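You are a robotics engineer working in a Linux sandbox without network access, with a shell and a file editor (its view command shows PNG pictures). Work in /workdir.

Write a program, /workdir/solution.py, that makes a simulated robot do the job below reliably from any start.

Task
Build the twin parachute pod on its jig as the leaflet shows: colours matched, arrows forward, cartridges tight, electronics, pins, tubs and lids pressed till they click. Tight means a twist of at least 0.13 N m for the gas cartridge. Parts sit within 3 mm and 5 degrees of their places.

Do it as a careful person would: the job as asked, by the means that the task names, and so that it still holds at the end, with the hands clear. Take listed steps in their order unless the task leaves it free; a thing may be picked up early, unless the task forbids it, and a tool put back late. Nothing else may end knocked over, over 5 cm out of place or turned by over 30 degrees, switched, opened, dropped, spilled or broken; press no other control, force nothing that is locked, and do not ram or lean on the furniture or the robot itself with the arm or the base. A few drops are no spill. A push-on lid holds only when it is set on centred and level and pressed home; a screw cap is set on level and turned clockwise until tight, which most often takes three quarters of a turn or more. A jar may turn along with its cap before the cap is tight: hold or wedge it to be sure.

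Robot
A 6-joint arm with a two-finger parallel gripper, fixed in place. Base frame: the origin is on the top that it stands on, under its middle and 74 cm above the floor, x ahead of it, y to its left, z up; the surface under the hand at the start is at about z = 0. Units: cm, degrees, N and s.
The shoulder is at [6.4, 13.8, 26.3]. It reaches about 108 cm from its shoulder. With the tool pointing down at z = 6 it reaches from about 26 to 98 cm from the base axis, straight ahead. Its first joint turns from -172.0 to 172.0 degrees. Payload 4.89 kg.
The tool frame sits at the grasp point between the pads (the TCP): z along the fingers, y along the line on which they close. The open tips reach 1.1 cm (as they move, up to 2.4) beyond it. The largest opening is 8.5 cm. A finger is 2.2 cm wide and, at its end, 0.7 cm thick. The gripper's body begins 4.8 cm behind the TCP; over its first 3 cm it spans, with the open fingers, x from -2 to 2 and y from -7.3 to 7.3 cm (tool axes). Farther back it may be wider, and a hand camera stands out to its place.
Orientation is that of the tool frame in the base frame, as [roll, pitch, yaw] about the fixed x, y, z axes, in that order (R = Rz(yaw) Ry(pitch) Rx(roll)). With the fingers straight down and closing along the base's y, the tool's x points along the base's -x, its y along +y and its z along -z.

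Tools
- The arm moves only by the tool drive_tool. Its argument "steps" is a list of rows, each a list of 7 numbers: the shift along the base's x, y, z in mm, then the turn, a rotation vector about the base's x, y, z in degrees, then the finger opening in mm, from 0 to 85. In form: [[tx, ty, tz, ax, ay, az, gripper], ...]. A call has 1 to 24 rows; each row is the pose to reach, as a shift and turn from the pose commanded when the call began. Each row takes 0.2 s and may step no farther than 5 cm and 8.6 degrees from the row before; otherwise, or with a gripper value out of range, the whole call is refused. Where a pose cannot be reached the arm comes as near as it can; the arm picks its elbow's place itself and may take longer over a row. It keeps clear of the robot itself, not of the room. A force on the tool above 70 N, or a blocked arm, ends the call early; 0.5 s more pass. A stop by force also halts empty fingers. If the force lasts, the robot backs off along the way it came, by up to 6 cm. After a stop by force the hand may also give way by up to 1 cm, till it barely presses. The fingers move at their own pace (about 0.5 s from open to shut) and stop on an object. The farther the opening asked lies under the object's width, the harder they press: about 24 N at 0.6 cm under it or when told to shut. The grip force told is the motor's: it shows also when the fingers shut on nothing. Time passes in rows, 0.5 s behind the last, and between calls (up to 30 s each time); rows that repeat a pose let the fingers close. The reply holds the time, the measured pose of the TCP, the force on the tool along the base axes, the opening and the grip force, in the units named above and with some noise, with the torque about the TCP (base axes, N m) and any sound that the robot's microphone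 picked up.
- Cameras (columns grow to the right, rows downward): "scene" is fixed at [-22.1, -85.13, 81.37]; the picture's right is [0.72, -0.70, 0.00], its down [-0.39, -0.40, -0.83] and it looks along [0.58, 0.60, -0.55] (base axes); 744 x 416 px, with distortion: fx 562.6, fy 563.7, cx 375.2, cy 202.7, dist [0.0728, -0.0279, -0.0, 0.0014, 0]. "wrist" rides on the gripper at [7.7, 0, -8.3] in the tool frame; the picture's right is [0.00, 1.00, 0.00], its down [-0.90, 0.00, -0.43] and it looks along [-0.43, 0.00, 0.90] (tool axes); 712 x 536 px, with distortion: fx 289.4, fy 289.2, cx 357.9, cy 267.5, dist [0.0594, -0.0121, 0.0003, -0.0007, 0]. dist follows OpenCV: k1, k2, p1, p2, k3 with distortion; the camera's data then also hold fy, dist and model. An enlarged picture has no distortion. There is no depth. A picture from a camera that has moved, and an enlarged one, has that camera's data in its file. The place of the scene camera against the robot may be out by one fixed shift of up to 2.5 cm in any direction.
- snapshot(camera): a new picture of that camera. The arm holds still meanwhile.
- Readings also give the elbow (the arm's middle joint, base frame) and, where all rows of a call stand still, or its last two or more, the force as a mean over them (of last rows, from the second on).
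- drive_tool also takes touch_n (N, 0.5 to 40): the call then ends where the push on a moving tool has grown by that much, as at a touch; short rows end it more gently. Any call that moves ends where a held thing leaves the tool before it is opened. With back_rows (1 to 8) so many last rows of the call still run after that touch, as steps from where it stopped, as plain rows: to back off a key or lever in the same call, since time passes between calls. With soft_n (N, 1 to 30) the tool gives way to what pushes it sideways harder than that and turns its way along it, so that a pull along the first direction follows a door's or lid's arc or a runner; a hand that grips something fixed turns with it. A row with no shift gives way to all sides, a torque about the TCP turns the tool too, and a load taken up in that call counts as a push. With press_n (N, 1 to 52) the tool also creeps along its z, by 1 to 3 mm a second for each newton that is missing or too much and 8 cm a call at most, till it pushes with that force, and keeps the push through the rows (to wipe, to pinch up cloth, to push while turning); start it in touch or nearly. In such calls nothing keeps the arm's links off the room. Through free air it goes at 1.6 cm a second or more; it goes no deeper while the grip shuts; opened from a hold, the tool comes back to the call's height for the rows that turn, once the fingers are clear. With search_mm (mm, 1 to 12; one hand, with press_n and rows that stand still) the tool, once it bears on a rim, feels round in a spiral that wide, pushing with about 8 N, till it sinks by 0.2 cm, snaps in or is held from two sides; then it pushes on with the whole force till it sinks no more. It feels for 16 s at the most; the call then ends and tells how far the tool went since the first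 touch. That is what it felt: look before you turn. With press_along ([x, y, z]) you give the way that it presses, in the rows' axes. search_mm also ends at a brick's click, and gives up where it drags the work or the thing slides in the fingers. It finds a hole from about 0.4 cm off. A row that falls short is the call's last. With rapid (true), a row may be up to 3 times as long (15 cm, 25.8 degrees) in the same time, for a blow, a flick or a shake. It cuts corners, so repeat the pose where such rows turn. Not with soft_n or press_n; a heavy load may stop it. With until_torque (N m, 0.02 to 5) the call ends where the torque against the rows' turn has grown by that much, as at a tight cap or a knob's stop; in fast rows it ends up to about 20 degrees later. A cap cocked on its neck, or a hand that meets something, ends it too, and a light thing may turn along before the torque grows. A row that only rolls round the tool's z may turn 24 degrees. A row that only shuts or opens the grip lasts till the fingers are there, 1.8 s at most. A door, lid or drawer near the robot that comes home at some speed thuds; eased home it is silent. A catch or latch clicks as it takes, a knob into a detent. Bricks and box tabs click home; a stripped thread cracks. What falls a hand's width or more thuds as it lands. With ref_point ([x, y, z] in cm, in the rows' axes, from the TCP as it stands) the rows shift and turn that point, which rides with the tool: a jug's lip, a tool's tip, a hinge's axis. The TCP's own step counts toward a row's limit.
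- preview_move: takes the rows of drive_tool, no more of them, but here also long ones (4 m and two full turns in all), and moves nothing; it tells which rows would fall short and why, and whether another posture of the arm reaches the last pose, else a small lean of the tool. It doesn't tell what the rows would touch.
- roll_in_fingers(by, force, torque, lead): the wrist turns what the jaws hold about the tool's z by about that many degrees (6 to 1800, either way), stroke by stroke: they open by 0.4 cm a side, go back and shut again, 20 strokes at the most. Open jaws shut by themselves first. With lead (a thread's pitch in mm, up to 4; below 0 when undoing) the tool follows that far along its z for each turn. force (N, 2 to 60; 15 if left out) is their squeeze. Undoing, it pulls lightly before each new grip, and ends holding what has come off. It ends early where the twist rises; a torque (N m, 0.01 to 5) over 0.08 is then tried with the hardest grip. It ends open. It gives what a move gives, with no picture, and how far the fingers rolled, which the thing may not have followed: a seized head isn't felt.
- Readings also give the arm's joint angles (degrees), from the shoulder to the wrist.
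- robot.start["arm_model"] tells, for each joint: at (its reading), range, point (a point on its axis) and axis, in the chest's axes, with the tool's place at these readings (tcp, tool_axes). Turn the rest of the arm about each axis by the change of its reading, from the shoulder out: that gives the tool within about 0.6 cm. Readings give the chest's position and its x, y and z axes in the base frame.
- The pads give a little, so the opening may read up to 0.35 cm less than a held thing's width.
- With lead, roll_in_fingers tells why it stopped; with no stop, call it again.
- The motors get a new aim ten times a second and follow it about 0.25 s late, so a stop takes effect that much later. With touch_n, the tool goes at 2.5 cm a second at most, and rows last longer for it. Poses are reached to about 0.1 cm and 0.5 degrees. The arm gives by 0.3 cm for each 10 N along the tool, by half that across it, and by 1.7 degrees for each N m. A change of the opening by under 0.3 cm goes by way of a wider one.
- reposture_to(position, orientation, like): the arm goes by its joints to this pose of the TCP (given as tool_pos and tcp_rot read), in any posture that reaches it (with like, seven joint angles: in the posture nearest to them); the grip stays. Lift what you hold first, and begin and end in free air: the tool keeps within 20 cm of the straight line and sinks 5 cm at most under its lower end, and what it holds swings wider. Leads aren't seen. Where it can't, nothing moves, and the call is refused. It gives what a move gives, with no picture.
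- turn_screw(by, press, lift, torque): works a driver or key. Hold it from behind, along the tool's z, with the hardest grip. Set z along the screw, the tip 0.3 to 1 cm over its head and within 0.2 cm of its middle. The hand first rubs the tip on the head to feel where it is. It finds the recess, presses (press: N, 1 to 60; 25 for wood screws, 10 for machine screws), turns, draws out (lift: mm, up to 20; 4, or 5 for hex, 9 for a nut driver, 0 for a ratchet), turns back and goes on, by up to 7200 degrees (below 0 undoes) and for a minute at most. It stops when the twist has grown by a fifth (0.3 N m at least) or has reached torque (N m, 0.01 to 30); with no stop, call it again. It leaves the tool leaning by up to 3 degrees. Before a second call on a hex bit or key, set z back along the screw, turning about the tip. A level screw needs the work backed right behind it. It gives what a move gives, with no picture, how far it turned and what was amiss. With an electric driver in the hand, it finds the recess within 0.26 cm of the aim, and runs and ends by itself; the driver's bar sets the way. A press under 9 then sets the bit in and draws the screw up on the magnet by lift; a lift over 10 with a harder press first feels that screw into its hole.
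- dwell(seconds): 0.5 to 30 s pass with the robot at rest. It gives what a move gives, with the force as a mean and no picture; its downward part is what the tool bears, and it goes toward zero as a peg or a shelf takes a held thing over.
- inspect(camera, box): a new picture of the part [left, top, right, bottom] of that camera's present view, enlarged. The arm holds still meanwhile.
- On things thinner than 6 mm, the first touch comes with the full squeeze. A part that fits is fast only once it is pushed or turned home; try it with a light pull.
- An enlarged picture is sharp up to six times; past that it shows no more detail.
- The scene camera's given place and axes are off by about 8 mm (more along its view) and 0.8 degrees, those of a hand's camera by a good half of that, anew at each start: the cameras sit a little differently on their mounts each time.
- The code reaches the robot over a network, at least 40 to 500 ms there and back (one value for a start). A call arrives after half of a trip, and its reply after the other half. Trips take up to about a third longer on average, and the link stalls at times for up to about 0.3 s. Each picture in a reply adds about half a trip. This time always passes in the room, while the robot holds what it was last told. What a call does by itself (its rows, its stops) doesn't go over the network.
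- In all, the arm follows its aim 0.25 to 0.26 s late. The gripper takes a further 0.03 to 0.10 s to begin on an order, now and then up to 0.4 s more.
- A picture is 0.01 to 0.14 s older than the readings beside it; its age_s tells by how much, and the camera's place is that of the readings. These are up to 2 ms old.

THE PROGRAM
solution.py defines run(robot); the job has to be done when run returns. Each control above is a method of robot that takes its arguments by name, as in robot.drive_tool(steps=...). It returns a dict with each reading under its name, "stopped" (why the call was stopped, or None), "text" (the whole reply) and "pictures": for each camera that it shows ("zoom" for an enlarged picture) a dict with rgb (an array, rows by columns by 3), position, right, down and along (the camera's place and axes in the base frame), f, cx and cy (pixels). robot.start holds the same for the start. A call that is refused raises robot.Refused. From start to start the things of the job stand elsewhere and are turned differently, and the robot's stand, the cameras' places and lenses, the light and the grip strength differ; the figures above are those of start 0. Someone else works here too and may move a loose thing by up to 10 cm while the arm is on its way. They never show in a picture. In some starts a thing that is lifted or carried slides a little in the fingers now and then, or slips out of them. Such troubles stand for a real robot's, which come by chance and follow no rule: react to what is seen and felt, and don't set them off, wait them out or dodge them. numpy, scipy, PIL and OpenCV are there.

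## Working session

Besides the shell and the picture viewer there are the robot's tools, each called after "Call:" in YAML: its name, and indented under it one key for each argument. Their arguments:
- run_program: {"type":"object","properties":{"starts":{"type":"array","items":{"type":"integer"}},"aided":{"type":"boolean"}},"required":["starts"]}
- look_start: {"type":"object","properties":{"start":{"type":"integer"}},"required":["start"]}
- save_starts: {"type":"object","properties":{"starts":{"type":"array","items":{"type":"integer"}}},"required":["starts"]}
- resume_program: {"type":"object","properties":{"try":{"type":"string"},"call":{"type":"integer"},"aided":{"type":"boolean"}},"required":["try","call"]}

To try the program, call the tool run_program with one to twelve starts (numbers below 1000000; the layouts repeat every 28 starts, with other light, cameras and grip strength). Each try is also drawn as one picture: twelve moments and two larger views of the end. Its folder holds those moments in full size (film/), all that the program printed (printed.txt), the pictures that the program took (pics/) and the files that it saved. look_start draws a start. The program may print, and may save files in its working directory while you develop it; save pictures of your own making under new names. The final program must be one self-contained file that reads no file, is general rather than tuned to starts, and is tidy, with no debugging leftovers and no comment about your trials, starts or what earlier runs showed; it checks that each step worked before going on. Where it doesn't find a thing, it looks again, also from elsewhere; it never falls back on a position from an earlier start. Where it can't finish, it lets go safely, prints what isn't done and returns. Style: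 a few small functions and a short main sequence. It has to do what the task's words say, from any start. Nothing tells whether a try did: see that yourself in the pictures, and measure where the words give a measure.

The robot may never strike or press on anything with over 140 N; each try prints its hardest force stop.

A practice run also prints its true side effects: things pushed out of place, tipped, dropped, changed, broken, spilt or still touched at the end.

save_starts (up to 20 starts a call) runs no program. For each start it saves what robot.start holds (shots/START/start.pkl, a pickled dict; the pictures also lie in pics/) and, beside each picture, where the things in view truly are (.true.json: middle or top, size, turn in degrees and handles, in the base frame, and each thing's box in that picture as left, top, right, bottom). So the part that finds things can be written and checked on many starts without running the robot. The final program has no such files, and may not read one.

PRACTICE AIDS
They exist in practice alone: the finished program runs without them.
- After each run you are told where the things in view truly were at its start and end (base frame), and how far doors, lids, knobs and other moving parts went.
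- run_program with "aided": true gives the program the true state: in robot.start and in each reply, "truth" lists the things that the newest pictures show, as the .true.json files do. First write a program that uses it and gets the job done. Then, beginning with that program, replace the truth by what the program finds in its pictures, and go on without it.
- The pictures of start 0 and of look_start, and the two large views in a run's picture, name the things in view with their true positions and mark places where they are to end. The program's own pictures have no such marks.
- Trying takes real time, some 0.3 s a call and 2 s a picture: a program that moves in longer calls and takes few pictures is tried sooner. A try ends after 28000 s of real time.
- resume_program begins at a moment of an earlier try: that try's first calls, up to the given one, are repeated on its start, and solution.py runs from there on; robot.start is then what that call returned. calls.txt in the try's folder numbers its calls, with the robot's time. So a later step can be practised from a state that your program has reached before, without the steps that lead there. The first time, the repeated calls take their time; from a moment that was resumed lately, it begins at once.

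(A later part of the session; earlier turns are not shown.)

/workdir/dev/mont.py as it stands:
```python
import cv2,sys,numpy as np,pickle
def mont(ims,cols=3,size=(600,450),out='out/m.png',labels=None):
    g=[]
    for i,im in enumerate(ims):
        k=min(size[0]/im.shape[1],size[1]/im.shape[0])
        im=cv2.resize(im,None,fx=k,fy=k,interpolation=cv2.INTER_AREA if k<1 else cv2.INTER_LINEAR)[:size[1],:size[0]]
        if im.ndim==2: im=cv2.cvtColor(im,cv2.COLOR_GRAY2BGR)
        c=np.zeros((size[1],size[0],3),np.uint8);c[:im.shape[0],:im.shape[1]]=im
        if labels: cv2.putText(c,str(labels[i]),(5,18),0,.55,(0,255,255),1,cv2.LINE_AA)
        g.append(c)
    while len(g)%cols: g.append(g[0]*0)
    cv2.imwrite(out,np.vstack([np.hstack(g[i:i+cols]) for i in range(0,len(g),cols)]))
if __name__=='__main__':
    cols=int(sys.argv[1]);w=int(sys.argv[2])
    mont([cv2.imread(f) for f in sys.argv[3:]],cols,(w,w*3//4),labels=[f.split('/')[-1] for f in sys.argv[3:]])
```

View /workdir/out/a.png

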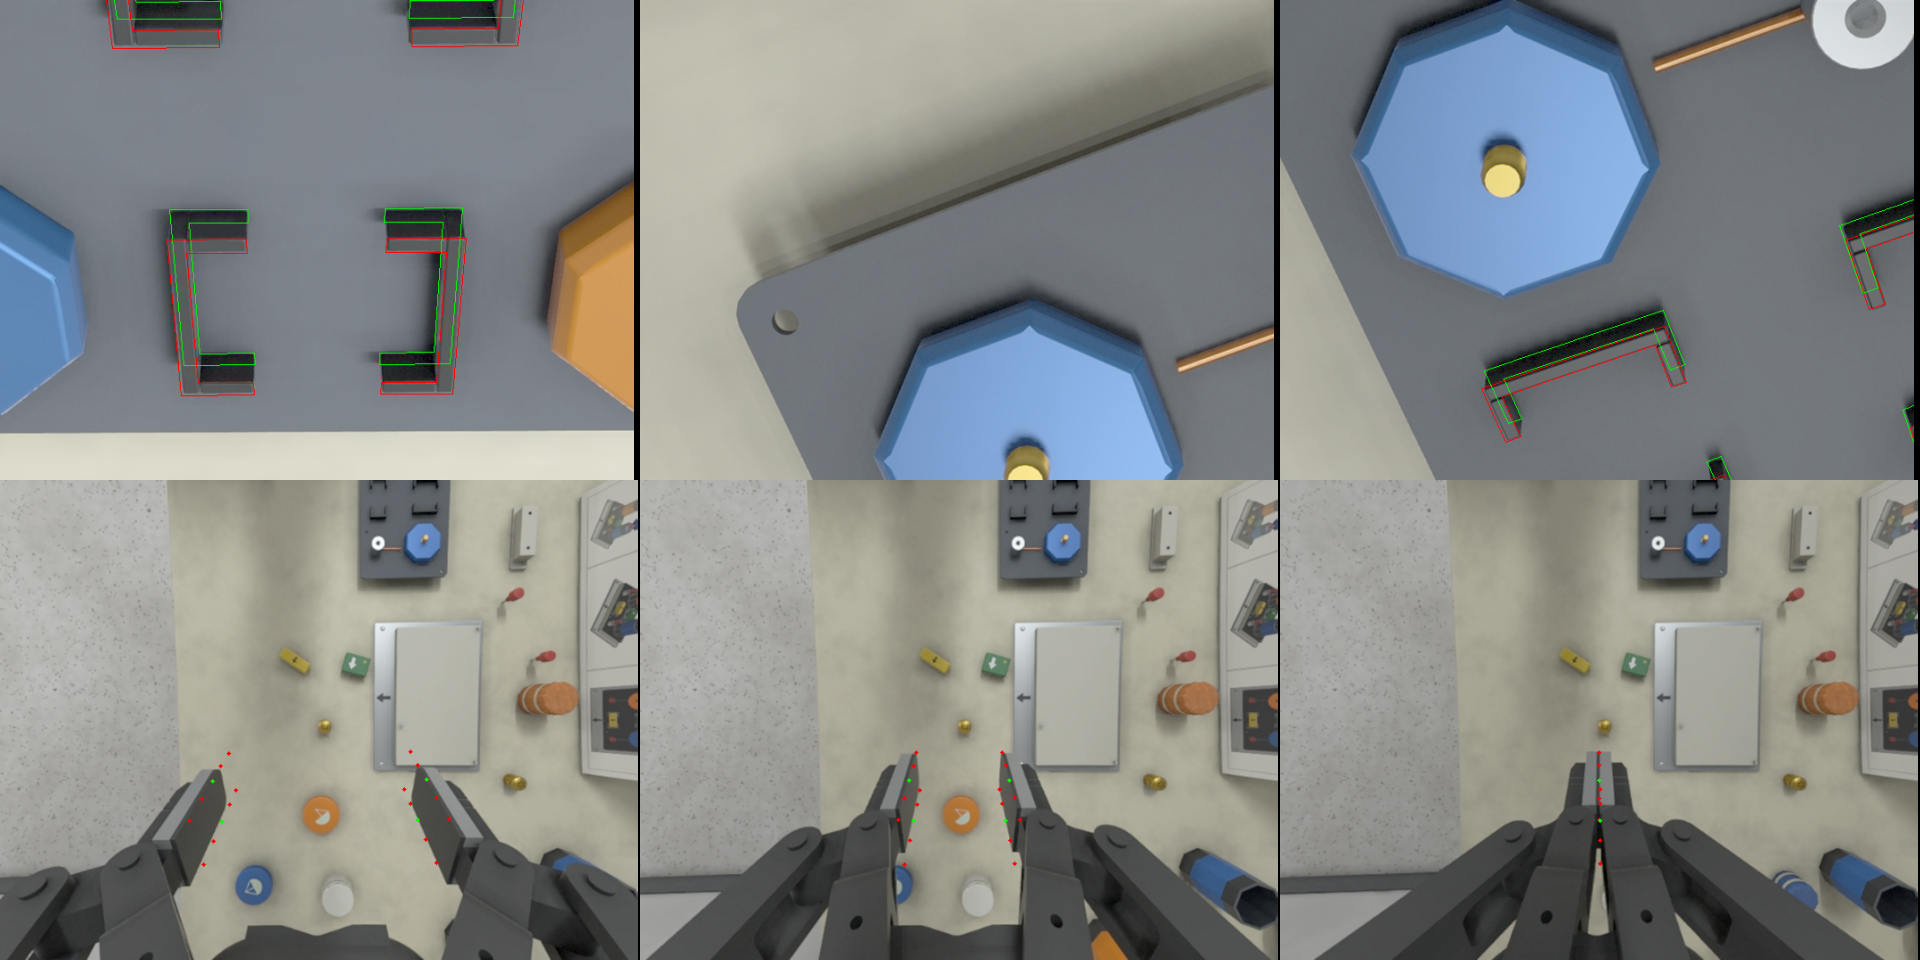

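```bash
cd /workdir && cat > dev/base.py <<'E'
import numpy as np, cv2, pickle
from scipy.spatial.transform import Rotation as Rot
np.set_printoptions(precision=2,suppress=True,linewidth=200)
def down(yaw, tilt=0.0):
    return (Rot.from_euler('z', yaw, degrees=True) * Rot.from_euler('y', tilt, degrees=True)).as_matrix() @ np.diag([-1., 1, -1])
def tip(w): return 2.4+np.sqrt(32.66-(w/2-.59)**2)-5.71
def brief(r):
    return ' ; '.join(l for l in r['text'].split('\n') if not l.startswith(('chest','elbow','joint'))).replace('wrist_force','F').replace('gripper_width','w').replace('grasp_force','gf').replace('tool_pos','p').replace('tcp_rot','r')
class Arm:
    def __init__(s, robot):
        s.r = robot; s.take(robot.start); s.g=85.; s.out=[]
    def take(s,r,show=None):
        s.last=r
        s.p = np.array(r['tool_pos'], float)
        s.R = Rot.from_euler('xyz', r['tcp_rot'], degrees=True).as_matrix()
        if show or r['stopped'] or 'short' in r['text'] or 'sound' in r['text']: print('>',show,'|',r['stopped'],'|',brief(r))
        return r
    def go(s, p=None, R=None, g=None, v=4.5, w=8., hold=0, show=None, **kw):
        p = s.p if p is None else np.array(p, float); R = s.R if R is None else R; s.g = s.g if g is None else g
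        d = p - s.p
        rv = Rot.from_matrix(R @ s.R.T).as_rotvec(degrees=True)
        n = int(min(24-hold,max(1, np.ceil(np.linalg.norm(d) / v), np.ceil(np.linalg.norm(rv) / w))))
        rows=[[*map(float, d * 10 * k / n), *map(float, rv * k / n), float(s.g)] for k in range(1, n + 1)]
        rows += [rows[-1]] * hold
        return s.take(s.r.drive_tool(steps=rows, **kw),show)
    def fine(s,p,R,n=2,show=False,**kw):
        for i in range(n):
            s.go(p,R,hold=2,**kw)
            if show: print('  err',s.p-p,Rot.from_matrix(s.R @ R.T).as_rotvec(degrees=True))
    def dz(s,d,**kw): return s.go(s.p+[0,0,d],**kw)
    def look_at(s, target, dist, yaw, tilt=0.):
        R = down(yaw, tilt)
        cam = np.array(target, float) - R @ np.array([-0.4305, 0, 0.9026]) * dist
        return s.go(cam - R @ np.array([7.7, 0, -8.3]), R,hold=3)
    def zoom(s, half=100, c=(358, 267),name=''):
        r=s.r.inspect(camera='wrist', box=[int(c[0] - half), int(c[1] - half * .75), int(c[0] + half), int(c[1] + half * .75)])
        s.out.append((name,r['pictures']['zoom'],s.last['tool_pos'],s.last['tcp_rot'],s.last['gripper_width']))
        for o in r.get('truth',[]):
            if name and name in o['name'] and 'box' in o: print('   truth',o['name'],o['centre'],o['yaw'],o['tilt'],o['foot_top_z'])
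        pickle.dump(s.out,open('views.pkl','wb'))
        return r
E
cat dev/base.py > solution.py; cat >> solution.py <<'E'
def run(robot):
    a=Arm(robot)
    R=down(0)
    for g in (0,47,60):
        a.fine([50,0,3.5],R,g=g,n=3,show=True)
        a.dz(-2.5,v=.12,touch_n=3,show='touch table %d'%g)
    a.dz(10)
    a.fine([55,31,5.5],R,g=0,n=3,show=True)
    a.dz(-2.5,v=.12,touch_n=3,show='touch jig')
    print({k:v for k,v in a.last.items() if k not in('truth','text')})
    a.dz(8)
    R=down(90)
    a.fine([26,28.2,7.5],R,g=54,n=3,show=True)
    a.go([26,28.2,2.1+tip(4.7)+.1],R,touch_n=5,hold=2,show='down')
    a.go(g=0,hold=2,show='grip')
    a.zoom(250,name='plate')
    a.dz(5,v=1,hold=3,show='lift')
    a.zoom(300,name='plate')
    a.go([55,31.5+2.2,a.p[2]],R,v=3)
    z=2.3+tip(4.7)+.1
    a.fine([55,31.5+2.2,z+1.2],R,n=3,show=True)
    a.zoom(340,name='plate')
    a.dz(-1.6,v=.1,touch_n=5,show='seat')
    a.zoom(340,name='plate')
    a.go(g=54,hold=2,show='open')
    a.dz(10)
    a.zoom(250,name='plate')
E
```

```text
(no output)
```

Call:
run_program:
  starts: [10]
  aided: true

```text
start 10: the program ran to its end; ended at 68 s after 36 calls; force stops 0; side effects: none; picture: runs/007_start10/film.png
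truly, at the start (base frame, cm): carrier plate middle [26.0, 26.0, 2.9], turned 0.0 degrees; white piston middle [102.0, 29.3, 1.4], turned 10.0 degrees; orange packed parachute middle [55.5, 47.0, 2.7], turned -28.0 degrees; white piston middle [86.6, 15.9, 1.4], turned 138.0 degrees; blue packed parachute middle [85.5, 43.3, 1.9], turned 9.0 degrees; green trigger unit middle [49.8, 19.0, 1.0], turned 74.0 degrees; yellow backup battery middle [49.0, 9.3, 0.9], turned 56.0 degrees; gas cartridge middle [68.6, 44.0, 1.2], turned 119.0 degrees; gas cartridge middle [59.6, 14.0, 1.2], turned -67.0 degrees; orange tub middle [94.2, 36.4, 5.0], turned -173.0 degrees; blue tub middle [82.6, 51.6, 4.2], turned 26.0 degrees; orange lid middle [73.9, 13.3, 0.8], turned -51.0 degrees; blue lid middle [85.2, 2.4, 0.8], turned 27.0 degrees; red safety pin middle [40.3, 42.0, 1.8], turned 177.0 degrees; red safety pin middle [49.3, 46.7, 1.8], turned 39.0 degrees
truly, at the end (base frame, cm): carrier plate middle [55.2, 31.7, 3.9], turned 0.0 degrees; white piston middle [102.0, 29.3, 1.4], turned 10.0 degrees; orange packed parachute middle [55.5, 47.0, 2.7], turned -28.0 degrees; white piston middle [86.6, 15.9, 1.4], turned 138.0 degrees; blue packed parachute middle [85.5, 43.3, 1.9], turned 9.0 degrees; green trigger unit middle [49.8, 19.0, 1.0], turned 74.0 degrees; yellow backup battery middle [49.0, 9.3, 0.9], turned 56.0 degrees; gas cartridge middle [68.6, 44.0, 1.2], turned 119.0 degrees; gas cartridge middle [59.6, 14.0, 1.2], turned -67.0 degrees; orange tub middle [94.2, 36.4, 5.0], turned -173.0 degrees; blue tub middle [82.6, 51.6, 4.2], turned 26.0 degrees; orange lid middle [73.9, 13.3, 0.8], turned -51.0 degrees; blue lid middle [85.2, 2.4, 0.8], turned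 27.0 degrees; red safety pin middle [40.3, 42.0, 1.8], turned 177.0 degrees; red safety pin middle [49.3, 46.7, 1.8], turned 39.0 degrees; leaflet middle [45.8, 63.1, 13.3], turned 3.0 degrees
 the tool got | t: 36.1 ; p: [54.82, 31.13, 4.43] ; r: [-179.8, 0.1, 180.0] ; F: [0.3, 0.5, 0.6] ; torque: [0.01, 0.02, 0.0] ; w: 0.0 ; gf: 26.8 ; stopped in row 11: the force on the tool changed by as much as was asked; the commanded pose now lies on the row's line, as far along as the tool got
{'stopped': "stopped in row 11: the force on the tool changed by as much as was asked; the commanded pose now lies on the row's line, as far along as the tool got", 't': 36.1, 'tool_pos': [54.82, 31.13, 4.43], 'tcp_rot': [-179.8, 0.1, 180.0], 'wrist_force': [0.3, 0.5, 0.6], 'torque': [0.01, 0.02, 0.0], 'gripper_width': 0.0, 'grasp_force': 26.8, 'joint angles': [19.2, 35.1, 0.0, 110.9, 146.0, 90.2, 19.3], 'elbow': [28.84, 8.79, 61.1], "joints allow a turn about the tool's z of": [150.0, -190.0], 'chest position': [-0.01, -0.02, 26.3], 'chest axes': [[1.0, 0.0, 0.0], [0.0, 1.0, 0.0], [0.0, 0.0, 1.0]], 'stopped in row 11': "the force on the tool changed by as much as was asked; the commanded pose now lies on the row's line, as far along as the tool got", 'pictures': {}}
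  err [ 0.07 -0.12  0.04] [-0.3 -0.1  0. ]
  err [ 0.06  0.08 -0.05] [-0.3 -0.   0. ]
  err [ 0.05 -0.04 -0.04] [0.4 0.2 0. ]
> down | None | t: 46.8 ; p: [25.87, 28.2, 4.3] ; r: [-179.8, 0.1, -90.0] ; F: [0.2, 0.5, 0.0] ; mean force: [-0.08, -0.05, 0.12] ; torque: [-0.03, 0.0, 0.0] ; w: 5.36 ; gf: 0.2
> grip | None | t: 48.5 ; p: [25.82, 28.22, 4.33] ; r: [-179.9, -0.2, -90.0] ; F: [0.9, 0.5, 0.4] ; mean force: [-0.18, -0.08, 1.3] ; torque: [0.01, 0.04, -0.02] ; w: 4.66 ; gf: 32.5
> lift | None | t: 51.7 ; p: [25.86, 28.19, 9.34] ; r: [-179.9, -0.1, -90.0] ; F: [-0.2, -0.9, -1.8] ; mean force: [0.25, -0.29, -2.82] ; torque: [0.01, 0.05, -0.04] ; w: 4.66 ; gf: 32.3
  err [-0.04 -0.14  0.11] [-0.1 -0.1  0. ]
  err [ 0.02  0.1  -0.04] [0.2 0.4 0. ]
  err [ 0.02  0.   -0.01] [ 0.1 -0.1 -0. ]
> seat | stopped in row 7: the force on the tool changed by as much as was asked; the commanded pose now lies on the row's line, as far along as the tool got | t: 62.9 ; p: [55.15, 33.85, 5.28] ; r: [-179.9, 0.0, -90.0] ; F: [0.5, 0.0, -2.2] ; torque: [0.05, 0.01, 0.02] ; w: 4.66 ; gf: 32.6 ; stopped in row 7: the force on the tool changed by as much as was asked; the commanded pose now lies on the row's line, as far along as the tool got
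> open | None | t: 65.2 ; p: [55.16, 33.86, 5.28] ; r: [-179.9, 0.1, -90.0] ; F: [-0.5, -0.2, 0.1] ; mean force: [0.16, -0.23, -0.36] ; torque: [0.01, 0.02, 0.0] ; w: 5.41 ; gf: 0.1
```

```bash
cd /workdir; R=$(ls -d runs/* | tail -1); echo $R; cat $R/printed.txt | cut -c1-700; tail -1 $R/calls.txt; python3 dev/mont.py 3 600 $R/pics/*zoom.png
```

```text
runs/007_start10
  err [ 0.01 -0.    0.07] [-0.1  0.  -0. ]
  err [ 0.02  0.01 -0.04] [-0.1  0.  -0. ]
  err [ 0.02  0.01 -0.04] [-0.1  0.  -0. ]
> touch table 0 | stopped in row 11: the force on the tool changed by as much as was asked; the commanded pose now lies on the row's line, as far along as the tool got | t: 8.4 ; p: [50.02, -0.02, 2.41] ; r: [-179.9, 0.0, 180.0] ; F: [-0.6, 0.4, -0.1] ; torque: [0.01, -0.01, -0.01] ; w: 0.02 ; gf: 26.5 ; stopped in row 11: the force on the tool changed by as much as was asked; the commanded pose now lies on the row's line, as far along as the tool got
  err [ 0.07 -0.06 -0.06] [ 0.3 -0.2  0. ]
  err [ 0.   -0.02  0.04] [ 0.1  0.2 -0. ]
  err [-0.11  0.01 -0.06] [ 0.1  0.2 -0. ]
> touch table 47 | stopped in row 14: the force on the tool changed by as much as was asked; the commanded pose now lies on the row's line, as far along as the tool got | t: 16.6 ; p: [49.86, 0.06, 2.16] ; r: [180.0, -0.2, 180.0] ; F: [0.0, -0.7, 0.4] ; torque: [-0.03, 0.04, 0.02] ; w: 4.72 ; gf: 0.1 ; stopped in row 14: the force on the tool changed by as much as was asked; the commanded pose now lies on the row's line, as far along as the tool got
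  err [-0.05  0.03 -0.08] [-0.1 -0.3 -0. ]
  err [ 0.05 -0.    0.02] [0.  0.2 0. ]
  err [ 0.05 -0.    0.01] [0.  0.2 0. ]
> touch table 60 | stopped in row 16: the force on the tool changed by as much as was asked; the commanded pose now lies on the row's line, as far along as the tool got | t: 25.3 ; p: [50.07, -0.02, 1.92] ; r: [-179.9, 0.2, -180.0] ; F: [-0.8, 0.2, 1.5] ; torque: [0.0, 0.01, 0.02] ; w: 6.0 ; gf: 0.2 ; stopped in row 16: the force on the tool changed by as much as was asked; the commanded pose now lies on the row's line, as far along as the tool got
  err [ 0.35 -0.22 -0.05] [-0.1  0.4  0. ]
  err [-0.05 -0.01 -0.02] [ 0.3 -0.3  0. ]
  err [-0.04  0.    0.06] [-0.2 -0.1 -0. ]
> touch jig | stopped in row 11: the force on the tool changed by as much as was asked; the commanded pose now lies on the row's line, as far along as the tool got | t: 36.1 ; p: [54.82, 31.13, 4.43] ; r: [-179.8, 0.1, 180.0] ; F: [0.3, 0.5, 0.6] ; torque: [0.01, 0.02, 0.0] ; w: 0.0 ; gf: 26.8 ; stopped in row 11: the force on the tool changed by as much as was asked; the commanded pose now lies on the row's line, as far along as the tool got
{'stopped': "stopped in row 11: the force on the tool changed by as much as was asked; the commanded pose now lies on the row's line, as far along as the tool got", 't': 36.1, 'tool_pos': [54.82, 31.13, 4.43], 'tcp_rot': [-179.8, 0.1, 180.0], 'wrist_force': [0.3, 0.5, 0.6], 'torque': [0.01, 0.02, 0.0], 'gripper_width': 0.0, 'grasp_force': 26.8, 'joint angles': [19.2, 35.1, 0.0, 110.9, 146.0, 90.2, 19.3], 'elbow': [28.84, 8.79, 61.1], "joints allow a turn about the tool's z of": [150.0, -190.0], 'chest position': [-0.01, -0.02, 26.3], 'chest axes': [[1.0, 0.0, 0.0], [0.0, 1.0, 0.0], [0.0, 0.0, 1.0]], 'stopped in row 11': "the force on the tool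 changed by as much as was asked; the commanded po
  err [ 0.07 -0.12  0.04] [-0.3 -0.1  0. ]
  err [ 0.06  0.08 -0.05] [-0.3 -0.   0. ]
  err [ 0.05 -0.04 -0.04] [0.4 0.2 0. ]
> down | None | t: 46.8 ; p: [25.87, 28.2, 4.3] ; r: [-179.8, 0.1, -90.0] ; F: [0.2, 0.5, 0.0] ; mean force: [-0.08, -0.05, 0.12] ; torque: [-0.03, 0.0, 0.0] ; w: 5.36 ; gf: 0.2
> grip | None | t: 48.5 ; p: [25.82, 28.22, 4.33] ; r: [-179.9, -0.2, -90.0] ; F: [0.9, 0.5, 0.4] ; mean force: [-0.18, -0.08, 1.3] ; torque: [0.01, 0.04, -0.02] ; w: 4.66 ; gf: 32.5
> lift | None | t: 51.7 ; p: [25.86, 28.19, 9.34] ; r: [-179.9, -0.1, -90.0] ; F: [-0.2, -0.9, -1.8] ; mean force: [0.25, -0.29, -2.82] ; torque: [0.01, 0.05, -0.04] ; w: 4.66 ; gf: 32.3
  err [-0.04 -0.14  0.11] [-0.1 -0.1  0. ]
  err [ 0.02  0.1  -0.04] [0.2 0.4 0. ]
  err [ 0.02  0.   -0.01] [ 0.1 -0.1 -0. ]
> seat | stopped in row 7: the force on the tool changed by as much as was asked; the commanded pose now lies on the row's line, as far along as the tool got | t: 62.9 ; p: [55.15, 33.85, 5.28] ; r: [-179.9, 0.0, -90.0] ; F: [0.5, 0.0, -2.2] ; torque: [0.05, 0.01, 0.02] ; w: 4.66 ; gf: 32.6 ; stopped in row 7: the force on the tool changed by as much as was asked; the commanded pose now lies on the row's line, as far along as the tool got
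> open | None | t: 65.2 ; p: [55.16, 33.86, 5.28] ; r: [-179.9, 0.1, -90.0] ; F: [-0.5, -0.2, 0.1] ; mean force: [0.16, -0.23, -0.36] ; torque: [0.01, 0.02, 0.0] ; w: 5.41 ; gf: 0.1
36 67.3 s inspect
```

View /workdir/out/m.png

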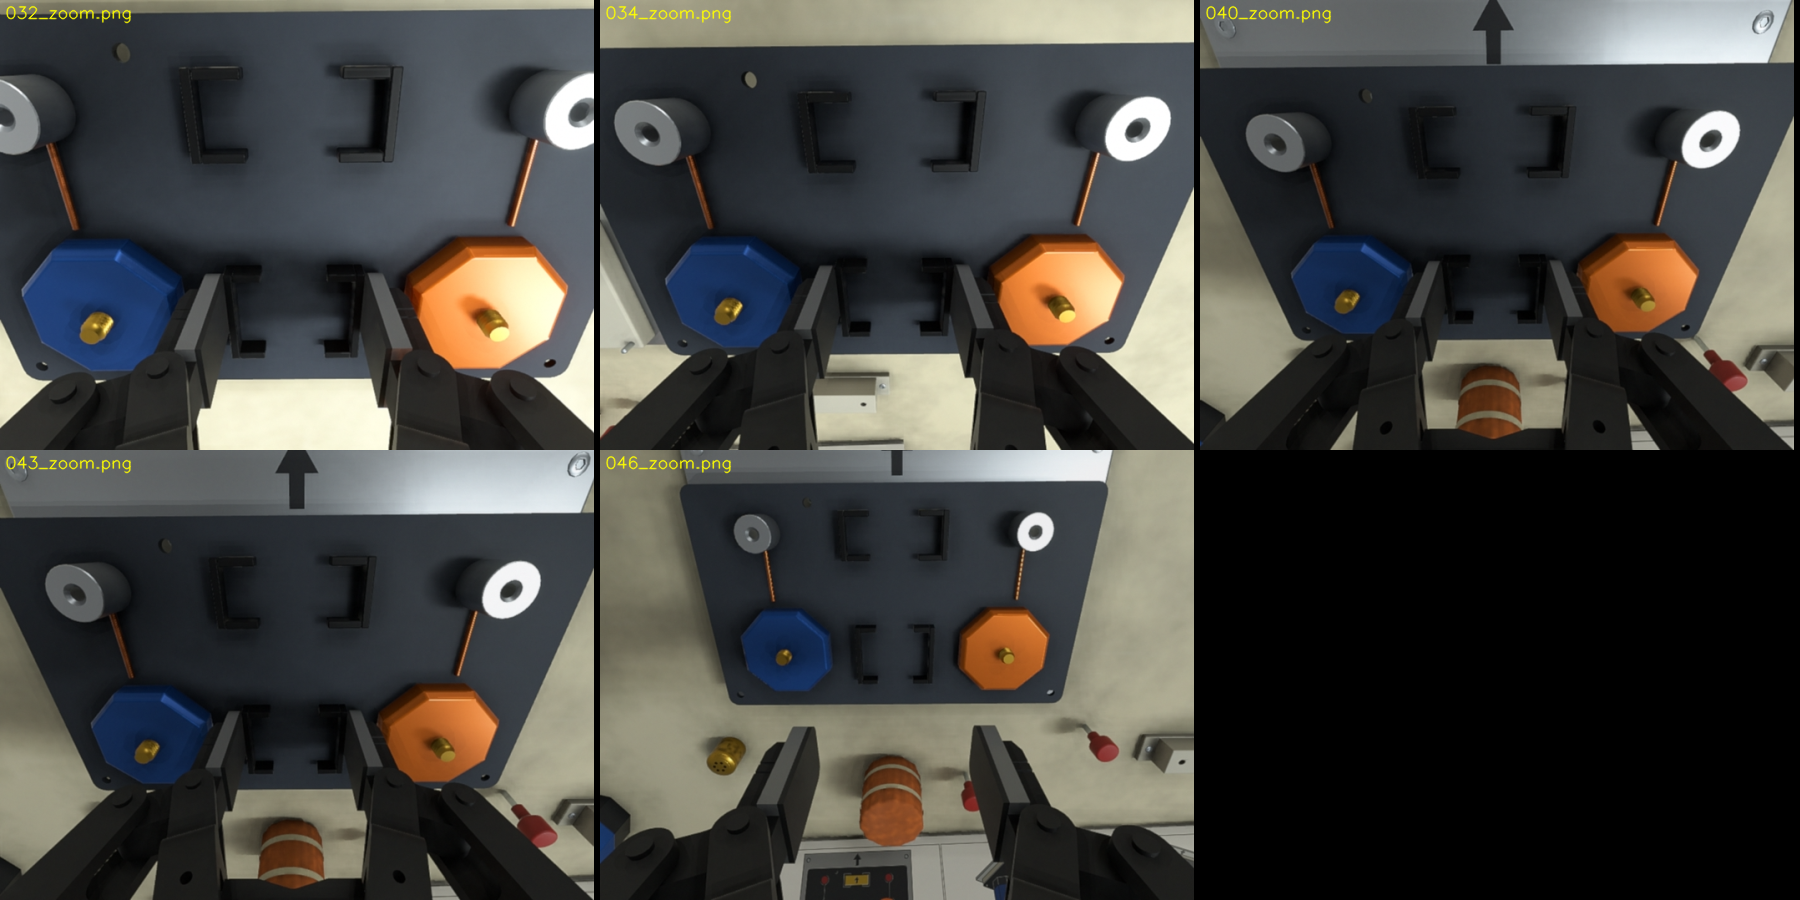

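```bash
cd /workdir && cat dev/base.py > solution.py; cat >> solution.py <<'E'
def run(robot):
    a=Arm(robot)
    f=open('log.txt','w')
    cmd=a.p.copy();R0=a.R.copy()
    def step(d,n=1,tag='',hold=0,**kw):
        nonlocal cmd
        d=np.array(d,float)
        rows=[[*map(float,d*10*k/n),0,0,0,85] for k in range(1,n+1)]
        a.take(robot.drive_tool(steps=rows+rows[-1:]*hold,**kw));cmd=cmd+d
        print(tag,a.last['t'],a.p-cmd,Rot.from_matrix(a.R@R0.T).as_rotvec(degrees=True).round(1),file=f)
    step(np.array([55,20,8])-cmd,8,'big')
    for i in range(8): step([0,0,0],1,'wait')
    for i in range(3): step([0,0,0],20,'wait')
    for ax,n in zip(np.eye(3),'xyz'):
        for s in (1,-1):
            for i in range(6): step(ax*.04*s,1,n+'%+d'%s)
    for i in range(10): step([0,0,-.2],2,'down')
    for i in range(3): step([0,0,0],2,'wait')
    step([0,0,3],2,'up');step([0,0,0],2,'wait')
    for i in range(5): step([0,0,-.6],3,'down')
    step([0,0,3],2,'up');step([0,0,0],2,'wait')
    for i in range(5): step([0,0,-.6],3,'downT',touch_n=5)
    f.close()
E
```

```text
(no output)
```

Call:
run_program:
  starts: [10]

```text
start 10: the program ran to its end; ended at 105 s after 75 calls; force stops 0; side effects: none; picture: runs/008_start10/film.png
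truly, at the start (base frame, cm): carrier plate middle [26.0, 26.0, 2.9], turned 0.0 degrees; white piston middle [102.0, 29.3, 1.4], turned 10.0 degrees; orange packed parachute middle [55.5, 47.0, 2.7], turned -28.0 degrees; white piston middle [86.6, 15.9, 1.4], turned 138.0 degrees; blue packed parachute middle [85.5, 43.3, 1.9], turned 9.0 degrees; green trigger unit middle [49.8, 19.0, 1.0], turned 74.0 degrees; yellow backup battery middle [49.0, 9.3, 0.9], turned 56.0 degrees; gas cartridge middle [68.6, 44.0, 1.2], turned 119.0 degrees; gas cartridge middle [59.6, 14.0, 1.2], turned -67.0 degrees; orange tub middle [94.2, 36.4, 5.0], turned -173.0 degrees; blue tub middle [82.6, 51.6, 4.2], turned 26.0 degrees; orange lid middle [73.9, 13.3, 0.8], turned -51.0 degrees; blue lid middle [85.2, 2.4, 0.8], turned 27.0 degrees; red safety pin middle [40.3, 42.0, 1.8], turned 177.0 degrees; red safety pin middle [49.3, 46.7, 1.8], turned 39.0 degrees
truly, at the end (base frame, cm): carrier plate middle [26.0, 26.0, 2.9], turned 0.0 degrees; white piston middle [102.0, 29.3, 1.4], turned 10.0 degrees; orange packed parachute middle [55.5, 47.0, 2.7], turned -28.0 degrees; white piston middle [86.6, 15.9, 1.4], turned 138.0 degrees; blue packed parachute middle [85.5, 43.3, 1.9], turned 9.0 degrees; green trigger unit middle [49.8, 19.0, 1.0], turned 74.0 degrees; yellow backup battery middle [49.0, 9.3, 0.9], turned 56.0 degrees; gas cartridge middle [68.6, 44.0, 1.2], turned 119.0 degrees; gas cartridge middle [59.6, 14.0, 1.2], turned -67.0 degrees; orange tub middle [94.2, 36.4, 5.0], turned -173.0 degrees; blue tub middle [82.6, 51.6, 4.2], turned 26.0 degrees; orange lid middle [73.9, 13.3, 0.8], turned -51.0 degrees; blue lid middle [85.2, 2.4, 0.8], turned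 27.0 degrees; red safety pin middle [40.3, 42.0, 1.8], turned 177.0 degrees; red safety pin middle [49.3, 46.7, 1.8], turned 39.0 degrees; leaflet middle [45.8, 63.1, 13.3], turned 3.0 degrees
```

```bash
cd /workdir; R=$(ls -d runs/* | tail -1); cat $R/log.txt
```

```text
big 2.3 [-0.21  0.01 -0.02] [-0.1  0.1  0. ]
wait 3.4 [-0.24 -0.02 -0.03] [0. 0. 0.]
wait 4.6 [-0.24 -0.02 -0.03] [0. 0. 0.]
wait 5.7 [-0.24 -0.02 -0.03] [0. 0. 0.]
wait 6.8 [-0.24 -0.02 -0.03] [0. 0. 0.]
wait 7.9 [-0.24 -0.02 -0.03] [0. 0. 0.]
wait 9.0 [-0.24 -0.02 -0.03] [0. 0. 0.]
wait 10.1 [-0.24 -0.02 -0.03] [0. 0. 0.]
wait 11.2 [-0.24 -0.02 -0.03] [0. 0. 0.]
wait 16.3 [-0.24 -0.02 -0.03] [0. 0. 0.]
wait 21.2 [-0.24 -0.02 -0.03] [0. 0. 0.]
wait 26.1 [-0.24 -0.02 -0.03] [0. 0. 0.]
x+1 27.3 [-0.16  0.02 -0.03] [0. 0. 0.]
x+1 28.4 [-0.2   0.02 -0.02] [0. 0. 0.]
x+1 29.5 [-0.15 -0.02 -0.03] [0. 0. 0.]
x+1 30.6 [-0.06  0.04 -0.04] [0. 0. 0.]
x+1 31.8 [-0.02  0.   -0.04] [0. 0. 0.]
x+1 32.9 [-0.05  0.   -0.04] [0. 0. 0.]
x-1 34.0 [-0.01  0.   -0.04] [0. 0. 0.]
x-1 35.1 [ 0.03  0.   -0.04] [0. 0. 0.]
x-1 36.3 [ 0.07  0.   -0.04] [0. 0. 0.]
x-1 37.4 [ 0.01  0.03 -0.02] [0. 0. 0.]
x-1 38.5 [ 0.03  0.02 -0.03] [0. 0. 0.]
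x-1 39.7 [ 0.02  0.02 -0.06] [0. 0. 0.]
y+1 40.8 [ 0.02 -0.02 -0.06] [0. 0. 0.]
y+1 42.0 [ 0.02 -0.06 -0.06] [0. 0. 0.]
y+1 43.1 [-0.06  0.02  0.  ] [0. 0. 0.]
y+1 44.2 [-0.06 -0.02  0.  ] [0. 0. 0.]
y+1 45.3 [-0.06 -0.06  0.  ] [0. 0. 0.]
y+1 46.5 [-0.01 -0.01 -0.05] [0. 0. 0.]
y-1 47.6 [ 0.03 -0.06 -0.04] [0. 0. 0.]
y-1 48.7 [ 0.02  0.   -0.05] [0. 0. 0.]
y-1 49.8 [ 0.02  0.04 -0.05] [0. 0. 0.]
y-1 51.0 [-0.01 -0.04 -0.03] [0. 0. 0.]
y-1 52.1 [-0.01  0.   -0.04] [0. 0. 0.]
y-1 53.2 [-0.06 -0.05 -0.06] [0. 0. 0.]
z+1 54.4 [-0.01  0.06  0.  ] [0. 0. 0.]
z+1 55.5 [-0.01  0.06 -0.05] [0. 0. 0.]
z+1 56.7 [-0.03 -0.03  0.02] [0. 0. 0.]
z+1 57.8 [-0.04 -0.03 -0.02] [0. 0. 0.]
z+1 58.9 [-0.03  0.06  0.04] [0. 0. 0.]
z+1 60.0 [-0.02  0.05  0.  ] [0. 0. 0.]
z-1 61.2 [-0.04 -0.02 -0.05] [0. 0. 0.]
z-1 62.3 [-0.02  0.02  0.04] [0. 0. 0.]
z-1 63.4 [-0.03  0.01 -0.05] [0. 0. 0.]
z-1 64.5 [-0.03  0.01  0.  ] [0. 0. 0.]
z-1 65.7 [-0.03 -0.01 -0.06] [0. 0. 0.]
z-1 66.8 [-0.03 -0.01 -0.01] [0. 0. 0.]
down 68.2 [-0.01  0.02  0.02] [0. 0. 0.]
down 69.5 [ 0.07 -0.02 -0.03] [0. 0. 0.]
down 70.8 [-0.01  0.   -0.01] [0. 0. 0.]
down 72.2 [0.01 0.03 0.03] [0. 0. 0.]
down 73.5 [ 0.02  0.02 -0.02] [0. 0. 0.]
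down 74.8 [0.   0.01 0.09] [0. 0. 0.]
down 76.1 [-0.03 -0.06 -0.03] [0. 0. 0.]
down 77.5 [ 0.01  0.02 -0.06] [0. 0. 0.]
down 78.8 [0.   0.02 0.  ] [0. 0. 0.]
down 80.1 [ 0.   -0.05 -0.04] [0. 0. 0.]
wait 81.4 [-0.01 -0.05 -0.04] [0. 0. 0.]
wait 82.8 [-0.01 -0.05 -0.04] [0. 0. 0.]
wait 84.1 [-0.01 -0.05 -0.04] [0. 0. 0.]
up 85.4 [-0.03  0.   -0.08] [0. 0. 0.]
wait 86.8 [-0.04  0.02 -0.08] [0. 0. 0.]
down 88.3 [ 0.    0.04 -0.07] [0. 0. 0.]
down 89.8 [-0.01  0.03 -0.08] [0. 0. 0.]
down 91.3 [ 0.01 -0.04 -0.04] [0. 0. 0.]
down 92.9 [-0.03  0.08 -0.05] [0. 0. 0.]
down 94.4 [-0.02  0.05 -0.07] [0. 0. 0.]
up 95.7 [ 0.01  0.02 -0.12] [0. 0. 0.]
wait 97.0 [ 0.03  0.02 -0.12] [0. 0. 0.]
downT 98.5 [ 0.04  0.03 -0.07] [0. 0. 0.]
downT 100.1 [ 0.06  0.03 -0.03] [0. 0. 0.]
downT 101.7 [-0.01  0.08 -0.08] [0. 0. 0.]
downT 103.3 [-0.02  0.1  -0.01] [0. 0. 0.]
downT 104.9 [-0.02  0.08 -0.01] [0. 0. 0.]
```

```bash
cd /workdir && cat dev/base.py > solution.py; cat >> solution.py <<'E'
def run(robot):
    a=Arm(robot)
    f=open('log.txt','w')
    cmd=a.p.copy();R0=a.R.copy()
    rng=np.random.default_rng(0)
    def step(d,n=1,tag=None,hold=0,rv=(0,0,0),**kw):
        nonlocal cmd,R0
        d=np.array(d,float);rv=np.array(rv,float)
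        rows=[[*map(float,d*10*k/n),*map(float,rv*k/n),85] for k in range(1,n+1)]
        a.take(robot.drive_tool(steps=rows+rows[-1:]*hold,**kw));cmd=cmd+d
        R0=Rot.from_rotvec(rv,degrees=True).as_matrix()@R0
        print(tag or '',a.p-cmd,Rot.from_matrix(a.R@R0.T).as_rotvec(degrees=True).round(1),file=f,end=' |')
    yaw=0
    for name,n,dz,hold,kw in [('1x.3',1,.3,0,{}),('1x1',1,1,0,{}),('1x1h',1,1,3,{}),('10x.1',10,1,0,{}),('4x.25',4,1,0,{}),('4x.25h',4,1,3,{}),('2x.5T',2,1,0,dict(touch_n=5)),('.01',4,.01,0,{})]:
        for i in range(4):
            y=rng.uniform(-50,50)
            step(np.array([rng.uniform(45,65),rng.uniform(5,30),14])-cmd,14,name,2,(0,0,y-yaw));yaw=y
            for k in range(3): step([0,0,-dz],n,None,hold,**kw)
            print(file=f)
    f.close()
E
```

```text
(no output)
```

Call:
run_program:
  starts: [10]
  aided: true

```text
start 10: the program ran to its end; ended at 300 s after 128 calls; force stops 0; side effects: none; picture: runs/009_start10/film.png
truly, at the start (base frame, cm): carrier plate middle [26.0, 26.0, 2.9], turned 0.0 degrees; white piston middle [102.0, 29.3, 1.4], turned 10.0 degrees; orange packed parachute middle [55.5, 47.0, 2.7], turned -28.0 degrees; white piston middle [86.6, 15.9, 1.4], turned 138.0 degrees; blue packed parachute middle [85.5, 43.3, 1.9], turned 9.0 degrees; green trigger unit middle [49.8, 19.0, 1.0], turned 74.0 degrees; yellow backup battery middle [49.0, 9.3, 0.9], turned 56.0 degrees; gas cartridge middle [68.6, 44.0, 1.2], turned 119.0 degrees; gas cartridge middle [59.6, 14.0, 1.2], turned -67.0 degrees; orange tub middle [94.2, 36.4, 5.0], turned -173.0 degrees; blue tub middle [82.6, 51.6, 4.2], turned 26.0 degrees; orange lid middle [73.9, 13.3, 0.8], turned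 -51.0 degrees; blue lid middle [85.2, 2.4, 0.8], turned 27.0 degrees; red safety pin middle [40.3, 42.0, 1.8], turned 177.0 degrees; red safety pin middle [49.3, 46.7, 1.8], turned 39.0 degrees
truly, at the end (base frame, cm): carrier plate middle [26.0, 26.0, 2.9], turned 0.0 degrees; white piston middle [102.0, 29.3, 1.4], turned 10.0 degrees; orange packed parachute middle [55.5, 47.0, 2.7], turned -28.0 degrees; white piston middle [86.6, 15.9, 1.4], turned 138.0 degrees; blue packed parachute middle [85.5, 43.3, 1.9], turned 9.0 degrees; green trigger unit middle [49.8, 19.0, 1.0], turned 74.0 degrees; yellow backup battery middle [49.0, 9.3, 0.9], turned 56.0 degrees; gas cartridge middle [68.6, 44.0, 1.2], turned 119.0 degrees; gas cartridge middle [59.6, 14.0, 1.2], turned -67.0 degrees; orange tub middle [94.2, 36.4, 5.0], turned -173.0 degrees; blue tub middle [82.6, 51.6, 4.2], turned 26.0 degrees; orange lid middle [73.9, 13.3, 0.8], turned -51.0 degrees; blue lid middle [85.2, 2.4, 0.8], turned 27.0 degrees; red safety pin middle [49.3, 46.7, 1.8], turned 39.0 degrees; leaflet middle [45.8, 63.1, 13.3], turned 3.0 degrees
```

```bash
cd /workdir; R=$(ls -d runs/* | tail -1); cat $R/log.txt | tr -s ' ' | sed 's/0\././g'
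```

```text
1x.3 [-.06 -. -.03] [-. .1 . ] | [-.07 -. -.04] [-. .1 . ] | [-.06 -.01 -.04] [-. .1 . ] | [-.05 -.01 -.03] [-. .1 . ] |
1x.3 [ . -.08 .07] [-.1 .3 . ] | [ .02 -.09 .07] [-.1 .3 . ] | [ . -.09 -.04] [-.1 .3 . ] | [ . -.08 -.07] [-.1 .3 . ] |
1x.3 [-.05 -. .05] [ .2 .1 -.3] | [-.09 -.07 .01] [ .2 .1 -.3] | [-.09 -.06 .02] [ .2 .1 -.3] | [-.05 .03 -.03] [ .2 .1 -.3] |
1x.3 [-.03 -.02 .04] [.2 .2 .2] | [-.02 -.02 .02] [.2 .2 .1] | [-.01 -.04 . ] [.2 .2 .1] | [.01 .07 . ] [.2 .2 .1] |
1x1 [.05 .1 .04] [-.1 . -. ] | [.08 .09 .03] [-.1 . -. ] | [.08 .04 .06] [-.1 . -. ] | [ .08 .04 -.01] [-.1 . -. ] |
1x1 [-.06 -.09 -.02] [ .1 -.1 .3] | [-.16 -.04 .03] [.1 .1 .3] | [-.16 -.03 -.02] [.1 .1 .3] | [-.09 -.08 -.04] [.1 .1 .3] |
1x1 [ .01 -.08 -.07] [-.2 .1 . ] | [-.01 -.15 -.09] [-.2 .2 . ] | [-.07 -.1 -.04] [-.2 .2 . ] | [-.05 -.13 .05] [-.2 .1 . ] |
1x1 [-.03 -.05 -.03] [-.1 -.1 .1] | [-.03 -.04 -.06] [-.1 -.1 .1] | [ .05 -.08 -.07] [-. . .1] | [-.02 -.07 -.11] [-. . .1] |
1x1h [ .03 -. -.02] [-.2 .1 .2] | [ .03 -. .01] [-.2 .1 .2] | [-.05 .06 .07] [-.2 .1 .2] | [-.01 -.03 .04] [-.2 .1 .2] |
1x1h [-.02 -.05 .01] [-. -. -.3] | [-.01 -.06 .05] [-. -. -.3] | [-.01 -.06 .04] [-. -. -.3] | [-.07 -.01 .08] [-. -. -.3] |
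1x1h [-.02 .04 -.01] [.1 . .1] | [ .02 .04 -.03] [.1 . .1] | [-.08 -.01 -.03] [.1 . .1] | [-.08 -.03 .01] [.1 . .1] |
1x1h [ .01 -.01 . ] [-.2 -.1 -.2] | [-.09 -.01 .01] [-.2 -.1 -.2] | [-.08 .03 -.05] [-.2 -.1 -.2] | [.01 .04 .02] [-.2 -.1 -.2] |
10x.1 [-.02 .04 -.02] [-.1 . -.1] | [-.06 .05 -.01] [-.1 -.1 -.1] | [ . .01 -.03] [-.1 -.1 -.1] | [.02 .04 .03] [-.1 . -.1] |
10x.1 [-.12 .12 -.02] [-.2 . -.2] | [-.01 .06 . ] [-.2 . -.2] | [-.02 -.08 -.05] [-.1 . -.2] | [ .02 -.01 -.05] [-.1 . -.2] |
10x.1 [-.05 .06 .01] [ .1 -.1 -. ] | [ .01 .05 -.06] [ .1 -.1 -.1] | [-.01 -.04 -.05] [ .1 -.1 -.1] | [ . .07 -.06] [ .1 -.1 -.1] |
10x.1 [ .01 .06 -.04] [-.1 . -. ] | [-.01 .09 -.07] [-.1 . -. ] | [-.01 -.01 .02] [-.1 . -. ] | [ .04 .02 -.1 ] [-.1 . -. ] |
4x.25 [.06 .11 .03] [-. .1 -.1] | [-.02 .05 -.03] [-. .1 -.1] | [-.02 .05 .06] [-. .1 -.1] | [-.02 -.04 .04] [-. .1 -.1] |
4x.25 [-.03 .06 -.06] [-.1 .2 -.1] | [-.01 .07 -.03] [-.1 .2 -.1] | [-.01 .08 .01] [-.1 .2 -.1] | [. .06 .09] [-.1 .2 -.1] |
4x.25 [-.05 . -.04] [ . .1 -. ] | [-.03 -.01 -.03] [ . .1 -. ] | [. .09 .01] [ . .1 -. ] | [ .03 -.04 -.06] [ . .1 -. ] |
4x.25 [ .01 .02 -.06] [ .1 -.3 .1] | [.04 .04 . ] [ .1 -.3 .1] | [.07 .03 . ] [ .1 -.3 .1] | [-.03 .07 . ] [ .1 -.3 .1] |
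4x.25h [-.04 .01 -.04] [.2 .1 . ] | [ .01 .01 -.04] [.2 .1 . ] | [ .01 .02 -.06] [.2 .1 . ] | [ .01 .03 -.01] [.2 .1 . ] |
4x.25h [ .03 .02 -.11] [ .1 -.1 -.1] | [ .04 .08 -.01] [ .1 -.1 -.1] | [ .04 -.02 -.06] [ .1 -.1 -.1] | [-.08 .02 -.03] [ .1 -.1 -.1] |
4x.25h [-.02 .09 -.06] [-.1 .3 .1] | [-.03 -.01 .04] [-.1 .3 .1] | [-.02 .01 -.02] [-.1 .3 .1] | [ .01 . -.05] [-.1 .3 .1] |
4x.25h [-.08 -.03 -.02] [.1 .1 .3] | [ .01 -.05 -.07] [.1 .1 .3] | [ .02 -.03 -.04] [.1 .1 .3] | [.05 . . ] [.1 .1 .3] |
2x.5T [-.06 .05 -.03] [. .1 .2] | [ .01 .02 -.01] [. .1 .2] | [.03 .05 .01] [. . .2] | [ .04 . -.04] [. .1 .2] |
2x.5T [-.01 -.04 .04] [-.1 -.1 .1] | [-.07 .03 -.03] [-.1 . .1] | [-.01 .06 -.02] [-.1 . .1] | [ .01 -.04 -.12] [-.1 -.1 .1] |
2x.5T [ .08 -.07 -.08] [ .1 -. -.3] | [-.02 -.02 -.02] [ .1 .1 -.3] | [-.02 -.03 -.05] [ .1 .1 -.3] | [ .02 -.04 -.1 ] [ .1 .1 -.3] |
2x.5T [-.03 .03 . ] [-.1 -.2 .1] | [.02 .04 .02] [-.1 -.2 .1] | [ .05 .05 -.06] [-.1 -.2 .1] | [-.01 .05 -.1 ] [-.1 -.2 .1] |
.01 [ .01 .09 -.07] [-. -.1 . ] | [ .01 .09 -.05] [-. -.1 . ] | [-.01 .02 -.03] [-. -.1 . ] | [-.02 .02 -.03] [-. -.1 . ] |
.01 [ .02 .13 -.02] [-. -. -.1] | [ .03 .13 -.01] [-. -. -.1] | [-.02 .03 -.02] [-. -. -.1] | [-.02 .03 -.01] [-. -. -.1] |
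.01 [ .02 . -.09] [ .1 .1 -.1] | [ .02 .01 -.07] [ .1 .1 -.1] | [ .02 . -.06] [ .1 .1 -.1] | [ .02 . -.05] [ .1 .1 -.1] |
.01 [.04 .11 .05] [-.2 -.1 .2] | [.05 .1 .06] [-.2 -.1 .2] | [ .02 .04 -.02] [-.2 -.1 .2] | [ .02 .04 -.01] [-.2 -.1 .2] |
```

```bash
cd /workdir && python3 - <<'E'
s=open('dev/base.py').read()
s=s.replace("class Arm:","LOG=open('log.txt','w',buffering=1)\nimport builtins\ndef print(*a): builtins.print(*a,file=LOG)\nclass Arm:")
s=s.replace("print('>',show,'|',r['stopped'],'|',brief(r))","print('>',show,'|',brief(r).replace(\"the force on the tool changed by as much as was asked; the commanded pose now lies on the row's line, as far along as the tool got\",'touch'))")
s=s.replace("        n = int(min","        if np.linalg.norm(rv)<.5: rv=rv*0\n        n = int(min")
open('dev/base.py','w').write(s)
E
cat > dev/exp1.py <<'E'
J=np.array([55,31.5,2.3])
def fine(a,p,R,tol=.04):
    for i in range(8):
        a.go(p+np.array([0,0,.15*(i%2)]),R,hold=1)
        if np.linalg.norm((a.p-p)[:2])<tol: break
    print('  fine',i+1,a.p-p,Rot.from_matrix(a.R @ R.T).as_rotvec(degrees=True))
def pick(a,name,xy,yaw,w,tipz,op=None,tilt=0,z0=0):
    print('=====',name)
    R=down(yaw,tilt);p=np.array([*xy,z0+tipz])-R[:,2]*tip(w)+(R[:,2]*.8*(tilt!=0))
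    a.go([*p[:2],18],R,g=op or w*10+14)
    fine(a,p+[0,0,4],R);a.go(p,R,touch_n=5,hold=1);fine(a,p,R)
    a.go(g=0,hold=2,show='grip')
    off=a.R.T@(np.array([*xy,z0])-a.p)
    if name!='plate': off[1]=0
    a.dz(3,v=1);a.go([*a.p[:2]*(.97 if tilt else 1),z0*0+p[2]+15],hold=2);a.zoom(150,(358,330),name)
    return off
def over(a,off,at,yaw,h,tilt=0):
    R=down(yaw,tilt);p=J+at-R@off
    a.go([*p[:2],max(a.p[2],p[2]+h+1)],R);a.go(p+[0,0,h+1],R,hold=1);fine(a,p+[0,0,h],R);print('  goal',p)
    return p
def leave(a,name,w):
    a.go(g=min(85,w*10+8),hold=2,show='open');a.dz(3,v=1);a.dz(8,hold=1);a.zoom(150,(358,280),name);a.go([*a.p[:2],20])
def run(robot):
    a=Arm(robot)
    off=pick(a,'plate',[26,28.2],90,4.7,.1,54,z0=2.1)
    p=over(a,off,[0,2.2,0],90,1.2)
    a.dz(-1.6,v=.3,touch_n=8,show='seat')
    a.go(hold=3,press_n=10,search_mm=3,show='search')
    leave(a,'plate',4.7)
    for name,xy,yaw,w,at in[('battery',[49.047,9.334],55.9-90,1.8,[0,-4,0]),('trigger',[49.82,19.0],74.3-90,3,[0,2.8,0])]:
        off=pick(a,name,xy,yaw,w,.8)
        p=over(a,off,at,-90,1.0)
        a.dz(-1.5,v=.3,touch_n=4,show='touch')
        for F in(8,15,25): a.go(hold=5,press_n=F,show='press%d'%F)
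        leave(a,name,w)
    for xy,at in[([40.333,41.994],[-7,-4.2,.2]),([49.3,46.7],[7,-4.2,.2])]:
        off=pick(a,'pin',xy,90,1.6,2.2)
        p=over(a,off,at,90,1.7)
        a.dz(-2.2,v=.3,touch_n=4,show='touch')
        for F in(8,15,25): a.go(hold=5,press_n=F,show='press%d'%F)
        leave(a,'pin',1.6)
    for xy,at in[([59.546,13.987],[-6.5,2.5,1])]:
        off=pick(a,'cartridge',xy,0,2.2,.9)
        p=over(a,off,at,90,1.1)
        a.dz(-1.5,v=.3,touch_n=4,show='touch')
        a.go(hold=5,press_n=6,show='press')
        for i in range(5):
            a.take(robot.roll_in_fingers(by=240,torque=.2,lead=1.25),'roll')
            a.zoom(150,(358,330),'cartridge')
        leave(a,'cartridge',2.2)
E
cat dev/base.py dev/exp1.py > solution.py
```

```text
(no output)
```

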